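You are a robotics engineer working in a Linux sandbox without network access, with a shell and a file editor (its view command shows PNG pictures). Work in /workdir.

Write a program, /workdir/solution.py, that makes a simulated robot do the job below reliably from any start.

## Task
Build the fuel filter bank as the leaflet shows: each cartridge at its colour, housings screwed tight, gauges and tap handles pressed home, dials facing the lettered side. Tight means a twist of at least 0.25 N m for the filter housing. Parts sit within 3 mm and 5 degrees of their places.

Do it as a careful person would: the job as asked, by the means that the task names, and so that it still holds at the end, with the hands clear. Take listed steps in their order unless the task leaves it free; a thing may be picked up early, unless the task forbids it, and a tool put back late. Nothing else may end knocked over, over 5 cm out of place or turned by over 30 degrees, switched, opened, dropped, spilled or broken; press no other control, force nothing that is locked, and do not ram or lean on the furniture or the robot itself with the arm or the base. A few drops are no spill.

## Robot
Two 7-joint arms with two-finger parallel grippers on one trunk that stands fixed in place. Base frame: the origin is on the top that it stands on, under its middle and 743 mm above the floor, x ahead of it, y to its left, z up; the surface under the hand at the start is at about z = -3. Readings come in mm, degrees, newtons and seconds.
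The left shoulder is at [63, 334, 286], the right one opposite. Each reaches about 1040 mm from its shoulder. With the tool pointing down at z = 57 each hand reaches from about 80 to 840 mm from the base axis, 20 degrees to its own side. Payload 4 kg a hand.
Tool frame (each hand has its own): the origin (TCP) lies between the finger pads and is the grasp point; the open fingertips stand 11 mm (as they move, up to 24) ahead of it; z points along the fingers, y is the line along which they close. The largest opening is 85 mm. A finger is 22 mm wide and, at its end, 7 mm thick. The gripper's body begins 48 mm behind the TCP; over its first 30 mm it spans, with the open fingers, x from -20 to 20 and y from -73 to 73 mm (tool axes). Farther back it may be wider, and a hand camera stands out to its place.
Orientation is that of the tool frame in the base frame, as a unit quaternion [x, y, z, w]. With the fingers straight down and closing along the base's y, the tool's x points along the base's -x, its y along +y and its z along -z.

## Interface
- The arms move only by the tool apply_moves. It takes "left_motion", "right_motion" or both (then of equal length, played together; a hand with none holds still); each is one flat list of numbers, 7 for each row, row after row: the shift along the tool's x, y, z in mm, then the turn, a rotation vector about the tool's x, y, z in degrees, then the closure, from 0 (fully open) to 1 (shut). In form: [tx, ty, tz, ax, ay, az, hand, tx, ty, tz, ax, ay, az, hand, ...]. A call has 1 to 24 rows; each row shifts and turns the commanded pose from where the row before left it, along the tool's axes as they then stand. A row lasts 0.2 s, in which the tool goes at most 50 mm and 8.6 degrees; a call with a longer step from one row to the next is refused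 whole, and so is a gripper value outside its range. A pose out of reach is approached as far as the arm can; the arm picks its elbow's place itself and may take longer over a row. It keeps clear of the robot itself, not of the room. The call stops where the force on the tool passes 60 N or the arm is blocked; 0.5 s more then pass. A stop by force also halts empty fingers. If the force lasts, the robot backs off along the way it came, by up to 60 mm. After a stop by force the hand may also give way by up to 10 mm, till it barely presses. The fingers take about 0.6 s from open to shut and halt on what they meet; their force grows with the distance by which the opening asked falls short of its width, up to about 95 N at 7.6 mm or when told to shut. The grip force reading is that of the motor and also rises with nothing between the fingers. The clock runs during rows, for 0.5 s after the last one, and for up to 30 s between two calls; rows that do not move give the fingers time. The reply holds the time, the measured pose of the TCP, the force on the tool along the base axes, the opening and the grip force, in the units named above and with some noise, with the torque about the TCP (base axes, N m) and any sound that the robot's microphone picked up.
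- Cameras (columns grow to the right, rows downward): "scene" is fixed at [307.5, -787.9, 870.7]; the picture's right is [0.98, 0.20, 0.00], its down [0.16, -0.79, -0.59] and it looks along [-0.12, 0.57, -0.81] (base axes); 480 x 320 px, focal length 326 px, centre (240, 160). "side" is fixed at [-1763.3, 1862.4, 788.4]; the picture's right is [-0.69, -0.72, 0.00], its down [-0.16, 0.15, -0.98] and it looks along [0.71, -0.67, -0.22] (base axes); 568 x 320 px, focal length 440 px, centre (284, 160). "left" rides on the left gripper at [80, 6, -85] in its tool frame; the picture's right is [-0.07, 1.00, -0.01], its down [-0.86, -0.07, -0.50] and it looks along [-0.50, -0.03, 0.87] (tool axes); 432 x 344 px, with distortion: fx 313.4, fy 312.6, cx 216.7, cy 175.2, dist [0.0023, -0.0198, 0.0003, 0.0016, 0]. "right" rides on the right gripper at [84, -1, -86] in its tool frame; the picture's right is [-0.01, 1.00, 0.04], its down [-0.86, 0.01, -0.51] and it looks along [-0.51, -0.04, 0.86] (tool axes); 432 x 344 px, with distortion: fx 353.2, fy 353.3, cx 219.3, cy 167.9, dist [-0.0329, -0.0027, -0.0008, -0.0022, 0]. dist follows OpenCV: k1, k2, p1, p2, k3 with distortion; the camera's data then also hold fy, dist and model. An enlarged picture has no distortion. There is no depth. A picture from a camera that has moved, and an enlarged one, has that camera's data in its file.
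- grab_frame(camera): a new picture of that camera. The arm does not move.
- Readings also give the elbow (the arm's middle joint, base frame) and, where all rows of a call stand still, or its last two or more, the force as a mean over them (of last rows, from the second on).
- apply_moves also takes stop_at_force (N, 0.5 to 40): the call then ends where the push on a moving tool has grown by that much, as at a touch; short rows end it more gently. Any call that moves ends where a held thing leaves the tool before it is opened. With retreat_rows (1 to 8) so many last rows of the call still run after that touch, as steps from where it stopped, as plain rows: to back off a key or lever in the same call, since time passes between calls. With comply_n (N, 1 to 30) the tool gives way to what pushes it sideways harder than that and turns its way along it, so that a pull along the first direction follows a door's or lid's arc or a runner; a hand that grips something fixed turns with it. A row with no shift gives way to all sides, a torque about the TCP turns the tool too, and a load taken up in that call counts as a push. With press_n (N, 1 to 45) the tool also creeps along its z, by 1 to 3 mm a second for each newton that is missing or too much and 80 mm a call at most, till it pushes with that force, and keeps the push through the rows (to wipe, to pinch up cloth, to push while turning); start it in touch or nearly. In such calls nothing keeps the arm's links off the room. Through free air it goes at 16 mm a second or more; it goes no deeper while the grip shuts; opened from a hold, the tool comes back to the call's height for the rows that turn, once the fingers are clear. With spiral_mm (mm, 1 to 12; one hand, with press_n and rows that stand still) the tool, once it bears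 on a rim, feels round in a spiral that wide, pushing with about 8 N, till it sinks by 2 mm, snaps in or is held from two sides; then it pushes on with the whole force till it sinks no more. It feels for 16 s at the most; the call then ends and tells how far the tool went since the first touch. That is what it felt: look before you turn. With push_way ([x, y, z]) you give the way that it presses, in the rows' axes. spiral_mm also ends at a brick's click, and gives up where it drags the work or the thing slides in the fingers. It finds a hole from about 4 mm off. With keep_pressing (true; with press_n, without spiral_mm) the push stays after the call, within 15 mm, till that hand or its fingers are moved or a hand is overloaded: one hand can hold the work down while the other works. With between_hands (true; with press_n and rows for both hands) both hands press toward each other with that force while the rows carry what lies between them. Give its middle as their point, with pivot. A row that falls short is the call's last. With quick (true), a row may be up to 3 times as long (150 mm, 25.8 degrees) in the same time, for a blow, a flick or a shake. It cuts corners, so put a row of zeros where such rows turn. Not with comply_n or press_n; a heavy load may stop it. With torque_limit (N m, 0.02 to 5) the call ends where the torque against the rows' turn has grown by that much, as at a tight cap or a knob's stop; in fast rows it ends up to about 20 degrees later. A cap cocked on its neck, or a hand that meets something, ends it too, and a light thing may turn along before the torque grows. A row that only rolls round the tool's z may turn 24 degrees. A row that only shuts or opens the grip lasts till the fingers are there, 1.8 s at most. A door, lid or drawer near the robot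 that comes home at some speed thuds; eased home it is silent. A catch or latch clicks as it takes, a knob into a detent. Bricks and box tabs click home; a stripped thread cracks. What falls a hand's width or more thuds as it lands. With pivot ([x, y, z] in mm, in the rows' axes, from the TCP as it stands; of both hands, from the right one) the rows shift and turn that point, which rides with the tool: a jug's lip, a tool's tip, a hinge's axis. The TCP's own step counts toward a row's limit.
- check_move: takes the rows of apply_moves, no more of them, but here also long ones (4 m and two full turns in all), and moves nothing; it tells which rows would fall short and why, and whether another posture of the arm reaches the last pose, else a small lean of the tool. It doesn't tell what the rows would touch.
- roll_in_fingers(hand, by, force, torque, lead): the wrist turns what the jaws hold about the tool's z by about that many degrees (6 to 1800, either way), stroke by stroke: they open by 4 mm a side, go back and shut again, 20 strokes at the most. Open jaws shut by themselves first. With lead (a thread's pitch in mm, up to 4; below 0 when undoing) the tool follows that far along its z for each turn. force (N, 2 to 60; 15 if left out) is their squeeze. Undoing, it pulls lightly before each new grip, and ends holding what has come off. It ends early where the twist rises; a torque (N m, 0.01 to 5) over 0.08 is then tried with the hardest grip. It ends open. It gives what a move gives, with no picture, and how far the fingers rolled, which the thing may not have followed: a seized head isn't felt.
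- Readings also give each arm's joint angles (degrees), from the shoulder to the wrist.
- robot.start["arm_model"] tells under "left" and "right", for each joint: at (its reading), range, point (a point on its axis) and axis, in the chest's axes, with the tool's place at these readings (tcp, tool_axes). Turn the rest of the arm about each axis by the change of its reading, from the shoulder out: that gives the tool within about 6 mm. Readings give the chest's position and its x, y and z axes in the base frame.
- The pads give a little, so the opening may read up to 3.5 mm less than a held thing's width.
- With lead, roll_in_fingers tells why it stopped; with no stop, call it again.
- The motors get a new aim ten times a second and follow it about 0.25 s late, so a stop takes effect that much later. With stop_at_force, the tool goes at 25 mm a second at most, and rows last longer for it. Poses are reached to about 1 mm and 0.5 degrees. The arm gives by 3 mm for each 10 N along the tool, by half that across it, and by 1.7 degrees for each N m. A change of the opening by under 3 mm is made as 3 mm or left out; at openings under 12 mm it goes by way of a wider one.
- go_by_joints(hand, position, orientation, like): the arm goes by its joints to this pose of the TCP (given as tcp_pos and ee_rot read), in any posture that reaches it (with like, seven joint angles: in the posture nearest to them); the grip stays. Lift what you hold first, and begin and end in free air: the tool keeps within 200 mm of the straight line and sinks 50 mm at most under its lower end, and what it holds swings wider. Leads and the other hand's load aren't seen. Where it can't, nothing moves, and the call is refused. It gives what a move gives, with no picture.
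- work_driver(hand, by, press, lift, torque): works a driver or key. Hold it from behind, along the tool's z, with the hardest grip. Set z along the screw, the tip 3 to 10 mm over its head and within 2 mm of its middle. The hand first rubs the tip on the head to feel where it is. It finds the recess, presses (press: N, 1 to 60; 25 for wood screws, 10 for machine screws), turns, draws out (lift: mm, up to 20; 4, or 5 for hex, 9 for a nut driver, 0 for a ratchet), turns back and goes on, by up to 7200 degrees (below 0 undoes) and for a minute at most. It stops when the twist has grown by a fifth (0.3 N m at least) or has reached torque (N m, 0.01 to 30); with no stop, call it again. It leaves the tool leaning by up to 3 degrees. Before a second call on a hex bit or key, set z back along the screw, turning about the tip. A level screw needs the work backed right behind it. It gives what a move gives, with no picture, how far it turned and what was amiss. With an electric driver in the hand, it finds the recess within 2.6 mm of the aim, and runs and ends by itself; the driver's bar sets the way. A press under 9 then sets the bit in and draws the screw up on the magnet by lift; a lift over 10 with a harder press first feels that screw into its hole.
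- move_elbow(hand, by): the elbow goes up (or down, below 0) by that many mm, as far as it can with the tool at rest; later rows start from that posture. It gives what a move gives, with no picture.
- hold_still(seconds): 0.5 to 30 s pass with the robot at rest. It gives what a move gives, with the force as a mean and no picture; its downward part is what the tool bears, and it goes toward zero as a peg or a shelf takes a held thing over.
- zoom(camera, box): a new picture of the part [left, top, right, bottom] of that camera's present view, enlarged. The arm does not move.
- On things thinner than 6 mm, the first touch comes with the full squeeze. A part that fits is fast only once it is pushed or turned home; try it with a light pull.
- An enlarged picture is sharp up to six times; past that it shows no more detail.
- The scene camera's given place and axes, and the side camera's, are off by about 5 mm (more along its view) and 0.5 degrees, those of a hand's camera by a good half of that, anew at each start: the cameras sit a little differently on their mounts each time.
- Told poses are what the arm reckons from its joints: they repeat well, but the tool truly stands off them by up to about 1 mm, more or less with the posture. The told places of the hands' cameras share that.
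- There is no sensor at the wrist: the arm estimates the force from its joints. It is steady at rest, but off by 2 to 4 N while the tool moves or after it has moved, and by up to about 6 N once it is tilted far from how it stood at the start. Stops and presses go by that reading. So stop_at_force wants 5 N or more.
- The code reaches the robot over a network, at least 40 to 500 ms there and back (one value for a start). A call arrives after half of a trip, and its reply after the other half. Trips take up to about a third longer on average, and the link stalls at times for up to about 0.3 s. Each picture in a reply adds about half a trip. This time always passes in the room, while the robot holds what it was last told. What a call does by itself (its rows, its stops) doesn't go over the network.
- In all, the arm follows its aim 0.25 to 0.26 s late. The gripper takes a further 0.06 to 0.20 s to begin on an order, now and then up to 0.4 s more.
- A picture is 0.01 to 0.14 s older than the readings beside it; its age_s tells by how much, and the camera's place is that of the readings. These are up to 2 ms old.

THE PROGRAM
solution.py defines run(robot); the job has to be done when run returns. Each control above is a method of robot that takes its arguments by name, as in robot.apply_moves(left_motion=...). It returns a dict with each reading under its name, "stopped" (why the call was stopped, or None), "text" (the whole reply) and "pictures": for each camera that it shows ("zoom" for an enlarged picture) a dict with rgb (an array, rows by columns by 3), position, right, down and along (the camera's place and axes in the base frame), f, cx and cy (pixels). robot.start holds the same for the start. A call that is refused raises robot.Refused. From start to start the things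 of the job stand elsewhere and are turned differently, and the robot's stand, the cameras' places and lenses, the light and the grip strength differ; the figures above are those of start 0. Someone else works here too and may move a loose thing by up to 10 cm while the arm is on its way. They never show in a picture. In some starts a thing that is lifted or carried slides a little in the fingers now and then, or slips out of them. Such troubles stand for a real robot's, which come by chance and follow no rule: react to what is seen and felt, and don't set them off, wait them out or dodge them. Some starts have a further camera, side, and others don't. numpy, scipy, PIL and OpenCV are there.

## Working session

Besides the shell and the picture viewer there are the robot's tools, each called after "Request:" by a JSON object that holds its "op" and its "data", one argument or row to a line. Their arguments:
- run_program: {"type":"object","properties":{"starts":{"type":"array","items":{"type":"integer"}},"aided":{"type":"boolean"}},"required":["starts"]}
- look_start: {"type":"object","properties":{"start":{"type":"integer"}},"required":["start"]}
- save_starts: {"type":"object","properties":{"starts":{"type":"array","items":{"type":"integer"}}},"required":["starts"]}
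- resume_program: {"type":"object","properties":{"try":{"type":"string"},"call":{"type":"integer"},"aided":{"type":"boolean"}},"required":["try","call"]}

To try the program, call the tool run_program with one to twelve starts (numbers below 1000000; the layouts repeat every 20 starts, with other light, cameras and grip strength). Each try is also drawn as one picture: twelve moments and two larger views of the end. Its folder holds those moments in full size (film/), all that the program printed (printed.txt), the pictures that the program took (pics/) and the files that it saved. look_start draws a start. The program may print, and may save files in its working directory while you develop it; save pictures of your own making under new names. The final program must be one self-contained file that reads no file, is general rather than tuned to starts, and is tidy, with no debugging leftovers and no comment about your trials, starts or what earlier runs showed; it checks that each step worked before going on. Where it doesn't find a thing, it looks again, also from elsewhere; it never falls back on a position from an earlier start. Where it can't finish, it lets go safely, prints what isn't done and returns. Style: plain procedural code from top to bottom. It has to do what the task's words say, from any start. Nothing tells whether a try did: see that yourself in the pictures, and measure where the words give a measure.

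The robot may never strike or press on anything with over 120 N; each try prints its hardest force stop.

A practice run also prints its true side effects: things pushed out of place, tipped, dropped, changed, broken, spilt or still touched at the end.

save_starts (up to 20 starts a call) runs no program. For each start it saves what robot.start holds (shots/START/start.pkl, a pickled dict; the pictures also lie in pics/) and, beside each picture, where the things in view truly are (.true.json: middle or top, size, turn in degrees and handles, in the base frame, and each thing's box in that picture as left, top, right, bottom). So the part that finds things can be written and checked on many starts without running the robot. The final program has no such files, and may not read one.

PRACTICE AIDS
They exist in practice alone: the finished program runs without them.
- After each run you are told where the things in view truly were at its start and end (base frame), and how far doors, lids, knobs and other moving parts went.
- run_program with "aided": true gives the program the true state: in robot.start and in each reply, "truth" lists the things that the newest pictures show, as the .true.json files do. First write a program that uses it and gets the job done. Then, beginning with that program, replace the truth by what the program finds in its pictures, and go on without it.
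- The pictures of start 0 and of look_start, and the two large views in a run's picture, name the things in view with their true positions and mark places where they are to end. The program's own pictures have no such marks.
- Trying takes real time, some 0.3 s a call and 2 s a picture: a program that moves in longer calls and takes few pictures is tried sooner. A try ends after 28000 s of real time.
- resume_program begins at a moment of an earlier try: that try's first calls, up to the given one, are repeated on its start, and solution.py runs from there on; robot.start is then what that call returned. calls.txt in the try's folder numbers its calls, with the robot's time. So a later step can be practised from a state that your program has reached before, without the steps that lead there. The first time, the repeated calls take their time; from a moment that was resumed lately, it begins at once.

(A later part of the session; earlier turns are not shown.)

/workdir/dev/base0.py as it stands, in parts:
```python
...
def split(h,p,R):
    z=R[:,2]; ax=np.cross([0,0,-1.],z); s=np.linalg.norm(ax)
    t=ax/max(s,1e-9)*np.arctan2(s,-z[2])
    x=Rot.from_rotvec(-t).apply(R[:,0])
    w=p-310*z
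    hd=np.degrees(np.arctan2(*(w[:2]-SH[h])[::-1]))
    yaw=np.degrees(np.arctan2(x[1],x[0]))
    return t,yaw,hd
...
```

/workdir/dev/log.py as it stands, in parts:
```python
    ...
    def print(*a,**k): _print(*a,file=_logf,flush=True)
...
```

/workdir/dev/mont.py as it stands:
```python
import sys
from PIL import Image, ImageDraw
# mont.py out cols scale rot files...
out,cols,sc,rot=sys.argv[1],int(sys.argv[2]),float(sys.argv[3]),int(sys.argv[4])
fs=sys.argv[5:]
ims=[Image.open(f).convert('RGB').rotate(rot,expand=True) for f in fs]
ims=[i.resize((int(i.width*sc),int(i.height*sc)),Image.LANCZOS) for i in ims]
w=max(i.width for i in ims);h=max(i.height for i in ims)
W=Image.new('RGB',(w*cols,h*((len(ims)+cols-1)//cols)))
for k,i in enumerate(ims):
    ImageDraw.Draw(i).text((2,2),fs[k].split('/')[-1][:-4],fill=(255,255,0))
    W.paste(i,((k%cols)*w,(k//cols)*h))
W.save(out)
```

View /tmp/e1.png

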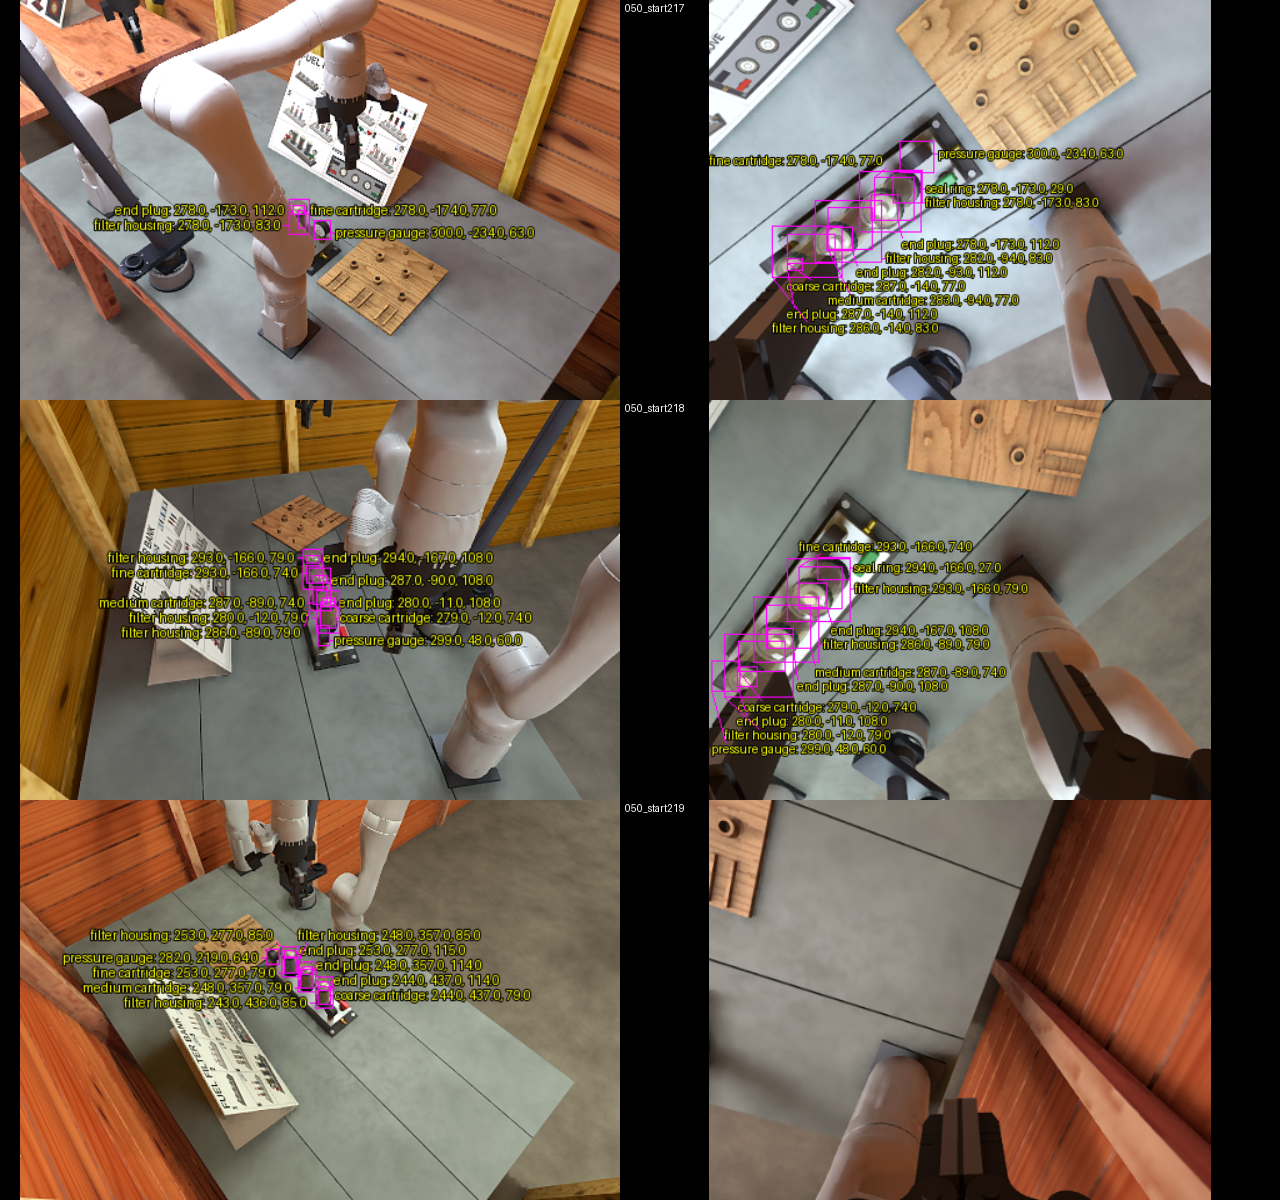

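View /tmp/e2.png

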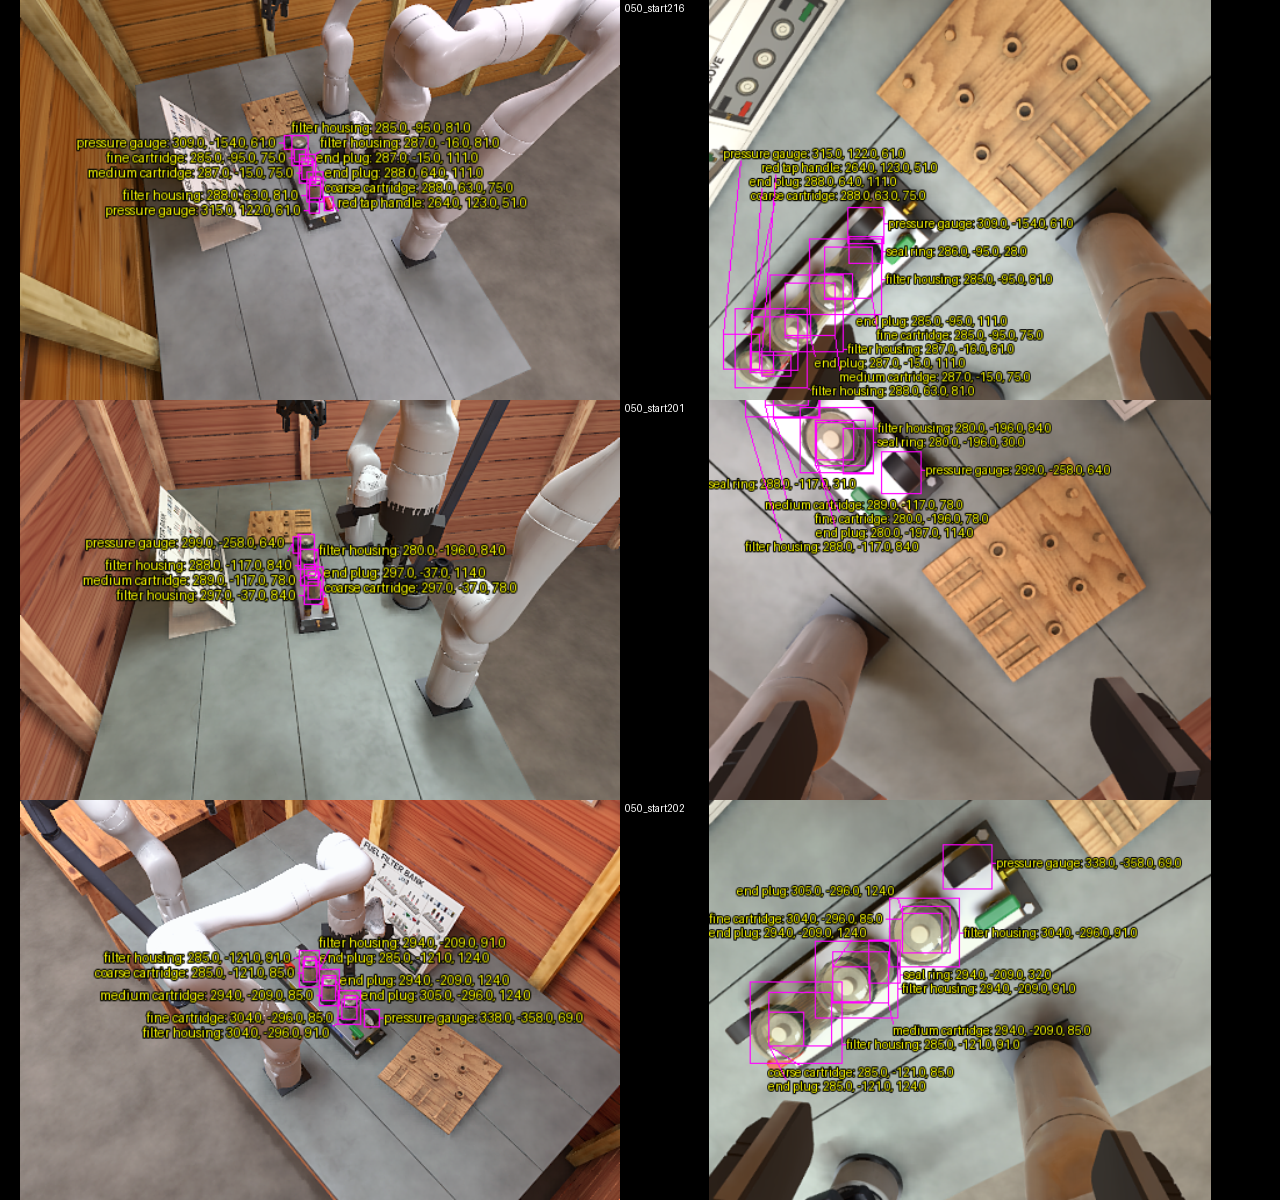

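Request:
{"op": "run_program", "data": {
  "starts": [203,204,205,206,207,209,210,211]
}}

```text
start 203: the program ran to its end; ended at 2326 s after 1100 calls; force stops 0; side effects: none; picture: runs/051_start203/film.png
truly, at the start (base frame, mm): seal ring middle [236.0, -324.0, 11.0], turned -81.0 degrees; core tube middle [399.0, -303.0, 34.0], turned 139.0 degrees; coarse cartridge middle [390.0, 392.0, 25.0], turned 29.0 degrees; end plug middle [132.0, -145.0, 5.0], turned 83.0 degrees; seal ring middle [252.0, -391.0, 11.0], turned -57.0 degrees; core tube middle [407.0, -348.0, 34.0], turned -94.0 degrees; medium cartridge middle [173.0, 311.0, 25.0], turned -95.0 degrees; end plug middle [398.0, -76.0, 5.0], turned 147.0 degrees; seal ring middle [256.0, -458.0, 11.0], turned 115.0 degrees; core tube middle [428.0, -450.0, 34.0], turned -172.0 degrees; fine cartridge middle [208.0, 201.0, 25.0], turned -21.0 degrees; end plug middle [225.0, -241.0, 5.0], turned -130.0 degrees; filter housing middle [276.0, 453.0, 16.0], turned -6.0 degrees; filter housing middle [406.0, 310.0, 16.0], turned -25.0 degrees; filter housing middle [474.0, 167.0, 16.0], turned 101.0 degrees; pressure gauge middle [337.0, -394.0, 11.0], turned 176.0 degrees
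truly, at the end (base frame, mm): seal ring middle [285.0, 26.0, 28.0], turned 11.0 degrees; core tube middle [286.0, 26.0, 73.0], turned -126.0 degrees; coarse cartridge middle [286.0, 26.0, 73.0], turned -86.0 degrees; end plug middle [275.0, -126.0, 107.0], turned 144.0 degrees; seal ring middle [281.0, -49.0, 28.0], turned 41.0 degrees; core tube middle [281.0, -50.0, 73.0], turned 3.0 degrees; medium cartridge middle [280.0, -50.0, 73.0], turned -93.0 degrees; end plug middle [281.0, -50.0, 107.0], turned 89.0 degrees; seal ring middle [275.0, -126.0, 28.0], turned 165.0 degrees; core tube middle [275.0, -125.0, 73.0], turned -47.0 degrees; fine cartridge middle [275.0, -125.0, 73.0], turned 12.0 degrees; end plug middle [286.0, 25.0, 107.0], turned -59.0 degrees; filter housing middle [275.0, -126.0, 79.0], turned -159.0 degrees; filter housing middle [280.0, -50.0, 79.0], turned 4.0 degrees; filter housing middle [286.0, 26.0, 79.0], turned 3.0 degrees; pressure gauge middle [295.0, -184.0, 60.0], turned -95.0 degrees
Setback with a handle: the right arm was stopped (stopped in row 7 (right hand): the held thing left the tool; the commanded pose is now the measured one).
The filter bank is built.

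start 204: the program ran to its end; ended at 2098 s after 1071 calls; force stops 0; side effects: none; picture: runs/051_start204/film.png
truly, at the start (base frame, mm): seal ring middle [219.0, -234.0, 11.0], turned -111.0 degrees; core tube middle [407.0, -232.0, 35.0], turned -11.0 degrees; coarse cartridge middle [299.0, 360.0, 25.0], turned -145.0 degrees; end plug middle [210.0, -451.0, 4.0], turned -70.0 degrees; seal ring middle [210.0, -306.0, 11.0], turned 103.0 degrees; core tube middle [382.0, -304.0, 35.0], turned -143.0 degrees; medium cartridge middle [327.0, 445.0, 25.0], turned -91.0 degrees; end plug middle [430.0, -13.0, 4.0], turned 64.0 degrees; seal ring middle [200.0, -377.0, 11.0], turned 97.0 degrees; core tube middle [407.0, -391.0, 35.0], turned -101.0 degrees; fine cartridge middle [352.0, 241.0, 25.0], turned -35.0 degrees; end plug middle [432.0, -387.0, 4.0], turned -93.0 degrees; filter housing middle [458.0, 502.0, 16.0], turned 114.0 degrees; filter housing middle [422.0, 351.0, 16.0], turned 147.0 degrees; filter housing middle [414.0, 148.0, 16.0], turned 160.0 degrees; pressure gauge middle [473.0, -250.0, 1.0], turned 113.0 degrees
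truly, at the end (base frame, mm): seal ring middle [263.0, 107.0, 28.0], turned -22.0 degrees; core tube middle [263.0, 107.0, 76.0], turned 36.0 degrees; coarse cartridge middle [263.0, 107.0, 76.0], turned 89.0 degrees; end plug middle [253.0, -50.0, 111.0], turned -64.0 degrees; seal ring middle [258.0, 28.0, 28.0], turned -143.0 degrees; core tube middle [258.0, 28.0, 76.0], turned -39.0 degrees; medium cartridge middle [258.0, 29.0, 76.0], turned 140.0 degrees; end plug middle [263.0, 107.0, 111.0], turned 118.0 degrees; seal ring middle [253.0, -51.0, 28.0], turned -138.0 degrees; core tube middle [253.0, -51.0, 76.0], turned 19.0 degrees; fine cartridge middle [253.0, -51.0, 76.0], turned -78.0 degrees; end plug middle [258.0, 29.0, 111.0], turned -85.0 degrees; filter housing middle [253.0, -52.0, 81.0], turned -17.0 degrees; filter housing middle [258.0, 28.0, 81.0], turned 164.0 degrees; filter housing middle [262.0, 107.0, 81.0], turned -17.0 degrees; pressure gauge middle [291.0, 165.0, 61.0], turned -94.0 degrees
The filter bank is built.

start 205: the program ran to its end; ended at 2494 s after 1120 calls; force stops 0; side effects: none; picture: runs/051_start205/film.png
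truly, at the start (base frame, mm): seal ring middle [189.0, -248.0, 16.0], turned -73.0 degrees; core tube middle [376.0, -263.0, 39.0], turned 127.0 degrees; coarse cartridge middle [194.0, 248.0, 30.0], turned -150.0 degrees; end plug middle [329.0, -199.0, 10.0], turned 122.0 degrees; seal ring middle [187.0, -315.0, 16.0], turned -92.0 degrees; core tube middle [349.0, -342.0, 39.0], turned 175.0 degrees; medium cartridge middle [296.0, 202.0, 30.0], turned 41.0 degrees; end plug middle [125.0, -268.0, 10.0], turned -26.0 degrees; seal ring middle [194.0, -386.0, 16.0], turned 100.0 degrees; core tube middle [357.0, -374.0, 39.0], turned -78.0 degrees; fine cartridge middle [189.0, 503.0, 30.0], turned 170.0 degrees; end plug middle [296.0, -393.0, 19.0], turned 21.0 degrees; filter housing middle [333.0, 398.0, 21.0], turned -100.0 degrees; filter housing middle [455.0, 324.0, 21.0], turned 110.0 degrees; filter housing middle [417.0, 133.0, 21.0], turned -116.0 degrees; pressure gauge middle [270.0, -281.0, 16.0], turned -49.0 degrees
truly, at the end (base frame, mm): coarse cartridge middle [268.0, 69.0, 79.0], turned -119.0 degrees; end plug middle [259.0, -6.0, 113.0], turned -156.0 degrees; medium cartridge middle [258.0, -7.0, 79.0], turned 61.0 degrees; end plug middle [250.0, -84.0, 113.0], turned -87.0 degrees; seal ring middle [249.0, -83.0, 33.0], turned -123.0 degrees; fine cartridge middle [250.0, -83.0, 79.0], turned -63.0 degrees; end plug middle [268.0, 70.0, 113.0], turned -31.0 degrees; filter housing middle [249.0, -83.0, 84.0], turned 120.0 degrees; filter housing middle [267.0, 69.0, 84.0], turned 123.0 degrees; filter housing middle [258.0, -7.0, 84.0], turned 123.0 degrees; pressure gauge middle [267.0, -142.0, 65.0], turned -97.0 degrees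; red tap handle middle [250.0, 129.0, 55.0], turned 84.0 degrees; pressure gauge middle [298.0, 123.0, 65.0], turned -97.0 degrees; green tap handle middle [219.0, -136.0, 55.0], turned 83.0 degrees; filter parts board middle [274.0, -317.0, 10.0], turned -91.0 degrees
Setback with a cartridge: the right arm was stopped (stopped in row 7 (right hand): the held thing left the tool; the commanded pose is now the measured one).
Setback with a handle: the handle slipped out.
Setback with a handle: the right arm was stopped (stopped (right hand): the held thing left the tool; the commanded pose is now the measured one).
The filter bank is built.

start 206: the program ran to its end; ended at 2198 s after 1092 calls; force stops 0; side effects: none; picture: runs/051_start206/film.png
truly, at the start (base frame, mm): seal ring middle [108.0, -58.0, 15.0], turned -49.0 degrees; core tube middle [273.0, 59.0, 39.0], turned -115.0 degrees; coarse cartridge middle [288.0, 812.0, 29.0], turned -143.0 degrees; end plug middle [521.0, 21.0, 8.0], turned -64.0 degrees; seal ring middle [145.0, -114.0, 15.0], turned -73.0 degrees; core tube middle [283.0, -18.0, 39.0], turned -109.0 degrees; medium cartridge middle [360.0, 671.0, 29.0], turned -12.0 degrees; end plug middle [471.0, 146.0, 8.0], turned 103.0 degrees; seal ring middle [185.0, -182.0, 15.0], turned -68.0 degrees; core tube middle [330.0, -75.0, 39.0], turned -146.0 degrees; fine cartridge middle [405.0, 575.0, 29.0], turned 65.0 degrees; end plug middle [439.0, -191.0, 8.0], turned -123.0 degrees; filter housing middle [525.0, 752.0, 20.0], turned -136.0 degrees; filter housing middle [504.0, 623.0, 20.0], turned -164.0 degrees; filter housing middle [494.0, 521.0, 20.0], turned -7.0 degrees; pressure gauge middle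 [207.0, -3.0, 15.0], turned -55.0 degrees
truly, at the end (base frame, mm): core tube middle [294.0, 386.0, 80.0], turned 0.0 degrees; coarse cartridge middle [294.0, 386.0, 80.0], turned 150.0 degrees; end plug middle [290.0, 306.0, 116.0], turned 34.0 degrees; core tube middle [289.0, 305.0, 80.0], turned -104.0 degrees; medium cartridge middle [289.0, 306.0, 80.0], turned -63.0 degrees; end plug middle [294.0, 386.0, 116.0], turned -143.0 degrees; core tube middle [284.0, 225.0, 80.0], turned -64.0 degrees; fine cartridge middle [284.0, 225.0, 80.0], turned 29.0 degrees; end plug middle [285.0, 225.0, 116.0], turned -11.0 degrees; filter housing middle [294.0, 386.0, 86.0], turned -161.0 degrees; filter housing middle [284.0, 225.0, 86.0], turned 17.0 degrees; filter housing middle [289.0, 306.0, 86.0], turned -76.0 degrees; pressure gauge middle [306.0, 164.0, 66.0], turned -93.0 degrees; red tap handle middle [272.0, 447.0, 56.0], turned -94.0 degrees; pressure gauge middle [323.0, 444.0, 66.0], turned -93.0 degrees; green tap handle middle [255.0, 167.0, 56.0], turned 86.0 degrees
The filter bank is built.

start 207: the program ran to its end; ended at 2192 s after 1066 calls; force stops 0; side effects: none; picture: runs/051_start207/film.png
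truly, at the start (base frame, mm): seal ring middle [191.0, -311.0, 21.0], turned -77.0 degrees; core tube middle [386.0, -273.0, 47.0], turned -178.0 degrees; coarse cartridge middle [235.0, 350.0, 36.0], turned -157.0 degrees; end plug middle [158.0, -254.0, 14.0], turned 69.0 degrees; seal ring middle [219.0, -382.0, 21.0], turned -67.0 degrees; core tube middle [421.0, -327.0, 47.0], turned -35.0 degrees; medium cartridge middle [340.0, 239.0, 36.0], turned -108.0 degrees; end plug middle [209.0, -106.0, 14.0], turned -133.0 degrees; seal ring middle [244.0, -465.0, 21.0], turned -52.0 degrees; core tube middle [410.0, -404.0, 47.0], turned 23.0 degrees; fine cartridge middle [329.0, 319.0, 36.0], turned -46.0 degrees; end plug middle [410.0, -165.0, 14.0], turned 152.0 degrees; filter housing middle [225.0, 483.0, 26.0], turned -82.0 degrees; filter housing middle [447.0, 436.0, 26.0], turned -146.0 degrees; filter housing middle [418.0, 129.0, 26.0], turned 44.0 degrees; pressure gauge middle [560.0, -278.0, 10.0], turned 137.0 degrees
truly, at the end (base frame, mm): seal ring middle [291.0, 4.0, 39.0], turned 49.0 degrees; core tube middle [283.0, 90.0, 90.0], turned -75.0 degrees; coarse cartridge middle [283.0, 90.0, 90.0], turned -140.0 degrees; end plug middle [291.0, 4.0, 128.0], turned 51.0 degrees; seal ring middle [283.0, 89.0, 39.0], turned 55.0 degrees; core tube middle [291.0, 5.0, 90.0], turned 80.0 degrees; medium cartridge middle [291.0, 5.0, 90.0], turned -82.0 degrees; end plug middle [300.0, -79.0, 128.0], turned -19.0 degrees; seal ring middle [299.0, -79.0, 39.0], turned 52.0 degrees; core tube middle [299.0, -80.0, 90.0], turned 149.0 degrees; fine cartridge middle [299.0, -79.0, 90.0], turned -30.0 degrees; end plug middle [284.0, 90.0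, 128.0], turned -143.0 degrees; filter housing middle [299.0, -80.0, 96.0], turned 104.0 degrees; filter housing middle [291.0, 5.0, 96.0], turned 124.0 degrees; filter housing middle [283.0, 89.0, 96.0], turned 113.0 degrees; pressure gauge middle [304.0, 155.0, 75.0], turned -84.0 degrees
Setback with a plug: the left arm was stopped (stopped in row 6 (left hand): the held thing left the tool; the commanded pose is now the measured one).
The filter bank is built.

start 209: the program ran to its end; ended at 2711 s after 1149 calls; force stops 0; side effects: none; picture: runs/051_start209/film.png
truly, at the start (base frame, mm): seal ring middle [251.0, -248.0, 11.0], turned 82.0 degrees; core tube middle [407.0, -296.0, 34.0], turned 134.0 degrees; coarse cartridge middle [238.0, 532.0, 25.0], turned 3.0 degrees; end plug middle [124.0, -139.0, 5.0], turned 158.0 degrees; seal ring middle [234.0, -314.0, 11.0], turned -96.0 degrees; core tube middle [405.0, -371.0, 34.0], turned 21.0 degrees; medium cartridge middle [315.0, 244.0, 25.0], turned -162.0 degrees; end plug middle [185.0, -129.0, 5.0], turned 148.0 degrees; seal ring middle [213.0, -381.0, 11.0], turned -95.0 degrees; core tube middle [360.0, -411.0, 34.0], turned -137.0 degrees; fine cartridge middle [178.0, 242.0, 25.0], turned -11.0 degrees; end plug middle [327.0, -185.0, 5.0], turned -61.0 degrees; filter housing middle [361.0, 402.0, 16.0], turned 88.0 degrees; filter housing middle [467.0, 301.0, 16.0], turned 9.0 degrees; filter housing middle [416.0, 233.0, 42.0], turned -98.0 degrees; pressure gauge middle [408.0, -210.0, 2.0], turned -128.0 degrees
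truly, at the end (base frame, mm): seal ring middle [254.0, -61.0, 28.0], turned 106.0 degrees; core tube middle [265.0, 91.0, 73.0], turned -116.0 degrees; coarse cartridge middle [264.0, 92.0, 73.0], turned 176.0 degrees; end plug middle [254.0, -60.0, 107.0], turned -141.0 degrees; seal ring middle [265.0, 91.0, 28.0], turned 11.0 degrees; core tube middle [259.0, 16.0, 73.0], turned 143.0 degrees; medium cartridge middle [260.0, 16.0, 73.0], turned 154.0 degrees; end plug middle [265.0, 91.0, 107.0], turned 144.0 degrees; seal ring middle [260.0, 16.0, 28.0], turned 14.0 degrees; core tube middle [254.0, -60.0, 73.0], turned -11.0 degrees; fine cartridge middle [254.0, -60.0, 73.0], turned 9.0 degrees; end plug middle [260.0, 16.0, 107.0], turned -13.0 degrees; filter housing middle [254.0, -60.0, 78.0], turned -164.0 degrees; filter housing middle [259.0, 16.0, 78.0], turned -170.0 degrees; filter housing middle [265.0, 91.0, 78.0], turned -159.0 degrees; pressure gauge middle [293.0, 146.0, 59.0], turned -93.0 degrees
Setback with a ring: a part lies otherwise than it seemed.
Setback with a ring: a part lies otherwise than it seemed.
Setback with a tube: the right arm was stopped (stopped in row 5 (right hand): the held thing left the tool; the commanded pose is now the measured one).
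Setback with a handle: the left arm was stopped (stopped (left hand): the held thing left the tool; the commanded pose is now the measured one).
The filter bank is built.

start 210: the program ran to its end; ended at 1988 s after 1031 calls; force stops 0; side effects: none; picture: runs/051_start210/film.png
truly, at the start (base frame, mm): seal ring middle [192.0, -142.0, 19.0], turned 109.0 degrees; core tube middle [366.0, -134.0, 44.0], turned 87.0 degrees; coarse cartridge middle [219.0, 487.0, 34.0], turned 16.0 degrees; end plug middle [355.0, -265.0, 23.0], turned 139.0 degrees; seal ring middle [207.0, -210.0, 19.0], turned -77.0 degrees; core tube middle [371.0, -200.0, 44.0], turned 161.0 degrees; medium cartridge middle [359.0, 333.0, 34.0], turned -3.0 degrees; end plug middle [400.0, 129.0, 13.0], turned -72.0 degrees; seal ring middle [215.0, -290.0, 19.0], turned 83.0 degrees; core tube middle [394.0, -288.0, 44.0], turned 47.0 degrees; fine cartridge middle [356.0, 465.0, 34.0], turned -59.0 degrees; end plug middle [428.0, -7.0, 13.0], turned 18.0 degrees; filter housing middle [348.0, 560.0, 25.0], turned 51.0 degrees; filter housing middle [486.0, 469.0, 25.0], turned -30.0 degrees; filter housing middle [396.0, 216.0, 25.0], turned 48.0 degrees; pressure gauge middle [423.0, -163.0, 16.0], turned 86.0 degrees
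truly, at the end (base frame, mm): seal ring middle [249.0, 235.0, 37.0], turned -176.0 degrees; core tube middle [249.0, 235.0, 86.0], turned 79.0 degrees; coarse cartridge middle [249.0, 236.0, 86.0], turned 22.0 degrees; end plug middle [261.0, 74.0, 122.0], turned -159.0 degrees; seal ring middle [255.0, 154.0, 37.0], turned -8.0 degrees; core tube middle [255.0, 154.0, 86.0], turned -119.0 degrees; medium cartridge middle [255.0, 154.0, 86.0], turned 9.0 degrees; end plug middle [249.0, 235.0, 122.0], turned -29.0 degrees; seal ring middle [261.0, 73.0, 37.0], turned -163.0 degrees; fine cartridge middle [262.0, 73.0, 86.0], turned 147.0 degrees; end plug middle [255.0, 155.0, 122.0], turned 88.0 degrees; filter housing middle [255.0, 154.0, 92.0], turned 11.0 degrees; filter housing middle [261.0, 73.0, 92.0], turned -5.0 degrees; filter housing middle [249.0, 235.0, 92.0], turned 11.0 degrees; pressure gauge middle [270.0, 297.0, 71.0], turned -85.0 degrees; red tap handle middle [219.0, 293.0, 61.0], turned -86.0 degrees
Setback with a ring: the right arm was stopped (stopped in row 5 (right hand): the held thing left the tool; the commanded pose is now the measured one).
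The filter bank is built.

start 211: the program ran to its end; ended at 2357 s after 1141 calls; force stops 0; side effects: none; picture: runs/051_start211/film.png
truly, at the start (base frame, mm): seal ring middle [109.0, -652.0, 13.0], turned -56.0 degrees; core tube middle [253.0, -553.0, 38.0], turned -125.0 degrees; coarse cartridge middle [398.0, -213.0, 28.0], turned -132.0 degrees; end plug middle [327.0, -302.0, 7.0], turned 66.0 degrees; seal ring middle [137.0, -724.0, 13.0], turned -76.0 degrees; core tube middle [319.0, -645.0, 38.0], turned 137.0 degrees; medium cartridge middle [271.0, 130.0, 28.0], turned 37.0 degrees; end plug middle [223.0, -538.0, 7.0], turned 33.0 degrees; seal ring middle [171.0, -787.0, 13.0], turned 94.0 degrees; core tube middle [329.0, -726.0, 38.0], turned 177.0 degrees; fine cartridge middle [236.0, 1.0, 28.0], turned -34.0 degrees; end plug middle [429.0, -832.0, 7.0], turned -97.0 degrees; filter housing middle [435.0, 118.0, 19.0], turned 21.0 degrees; filter housing middle [386.0, 17.0, 19.0], turned 178.0 degrees; filter housing middle [439.0, -92.0, 19.0], turned 17.0 degrees; pressure gauge middle [490.0, -654.0, 3.0], turned 157.0 degrees
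truly, at the end (base frame, mm): seal ring middle [265.0, -421.0, 31.0], turned -79.0 degrees; coarse cartridge middle [263.0, -261.0, 79.0], turned -116.0 degrees; end plug middle [265.0, -423.0, 115.0], turned 67.0 degrees; seal ring middle [263.0, -341.0, 31.0], turned 15.0 degrees; medium cartridge middle [263.0, -341.0, 79.0], turned 32.0 degrees; end plug middle [263.0, -261.0, 115.0], turned 107.0 degrees; seal ring middle [262.0, -260.0, 31.0], turned -163.0 degrees; fine cartridge middle [265.0, -422.0, 79.0], turned -160.0 degrees; end plug middle [263.0, -342.0, 115.0], turned -17.0 degrees; filter housing middle [262.0, -260.0, 85.0], turned 30.0 degrees; filter housing middle [263.0, -341.0, 85.0], turned 28.0 degrees; filter housing middle [265.0, -422.0, 85.0], turned 13.0 degrees; pressure gauge middle [292.0, -481.0, 65.0], turned -88.0 degrees; red tap handle middle [235.0, -201.0, 54.0], turned 91.0 degrees; pressure gauge middle [286.0, -200.0, 65.0], turned -90.0 degrees; green tap handle middle [240.0, -482.0, 54.0], turned 91.0 degrees
The filter bank is built.
```

```bash
cd /workdir && fs=""; for s in 216 217 218 219 200 201 202 208; do for f in $(ls runs/050_start$s/pics/*.png | awk -F/ '{print $NF}' | sort -n | tail -4); do fs="$fs runs/050_start$s/pics/$f"; done; done; python3 dev/mont.py /tmp/m.png 8 0.26 0 $fs; python3 -c "
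from PIL import Image
print(Image.open('/tmp/m.png').size)"
```

```text
(896, 356)
```

```bash
cd /workdir; for s in 216 217; do python3 - <<EOF
from PIL import Image
import glob,os
fs=sorted(glob.glob('runs/050_start$s/pics/*.png'),key=lambda f:int(os.path.basename(f).split('_')[0]))
print(len(fs),[(os.path.basename(f),Image.open(f).size) for f in fs[-10:]])
EOF
done; tail -12 runs/050_start216/calls.txt | cut -c1-200; grep -n "^def " solution.py | tail -50
```

```text
177 [('1070_right.png', (432, 344)), ('1071_zoom.png', (432, 343)), ('1083_zoom.png', (432, 343)), ('1089_zoom.png', (432, 343)), ('1094_zoom.png', (432, 343)), ('1107_zoom.png', (432, 343)), ('1114_zoom.png', (432, 343)), ('1118_zoom.png', (432, 343)), ('1131_zoom.png', (432, 343)), ('1146_zoom.png', (432, 343))]
255 [('1339_zoom.png', (432, 343)), ('1342_zoom.png', (432, 343)), ('1349_zoom.png', (432, 343)), ('1358_zoom.png', (432, 343)), ('1365_zoom.png', (432, 343)), ('1369_zoom.png', (432, 343)), ('1373_zoom.png', (432, 343)), ('1376_zoom.png', (432, 343)), ('1389_zoom.png', (432, 343)), ('1403_zoom.png', (432, 343))]
1076 2298.2 s apply_moves
1077 2300.0 s apply_moves
1078 2301.9 s apply_moves
1079 2303.8 s apply_moves
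1080 2304.6 s apply_moves
1081 2308.1 s go_by_joints
1082 2311.5 s go_by_joints
1083 2315.0 s go_by_joints
1084 2316.1 s hold_still
1085 2316.3 s zoom
1086 2319.6 s go_by_joints
1087 2323.0 s go_by_joints
1474:def make_hold(point, width, spin, tilt, depth, slack):
1481:def depth_for(drop, tilt):
1486:def on_corner(tilt, width):
1491:def ring_holds(slack):
1499:def top_holds(kind, slack):
1511:def side_holds(kind, slack, pose):
1528:def pushing_holds(kind, width):
1535:def hand_clearance(pose, hold, solids, limit=9.0):
1546:def seat_plan(hand, part, hold):
1568:def meeting_places(giver, part, hold, taken):
1583:def handover_plan(giver, part, hold):
1611:def equal_poses(part):
1621:def pick_plan(part):
1667:def held_pose(hand):
1671:def present_hold(part):
1675:def fit_in_hand(hand, own, aside=()):
1707:def measure_in_hand(hand, also=np.zeros((0, 3)), doubtful=False):
1729:def take(hand, part, hold):
1749:def clings(hand, ring):
1758:def strip_off(hand, ring):
1784:def let_go(hand, hold):
1796:def wait_at(hand, angles, hold, then=()):
1804:def pick_up(plan, wary):
1825:def hand_over(giver):
1846:def free_places(hand):
1864:def put_down(hand):
1888:def bring_over_seat(hand):
1913:def lower(hand, goal, seat):
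1926:def insert(hand):
1951:def off_seat(pose, seat):
1955:def leave_on_seat(part):
1960:def find_on_seat(part, view):
1974:def check_seat(part):
1987:def unseat(part):
2004:def come_over(part, holds):
2018:def wipe_boss(hand, goal, width, astray):
2026:def push_down(part, newtons, astray=0.0, **wishes):
2046:def roll(hand, hold, by, torque):
2058:def wind(hand, hold, by, torque):
2074:def screw_down(part, undo_first):
2094:def secure(part):
2126:def list_seats():
2145:def free_hands():
2162:def best_pick(parts, seat):
2168:def rearrange(wanted):
2183:def fill(seat):
2204:def build(seats):
2215:def stand_clear():
2225:def begin(robot):
2232:def run(robot):
```

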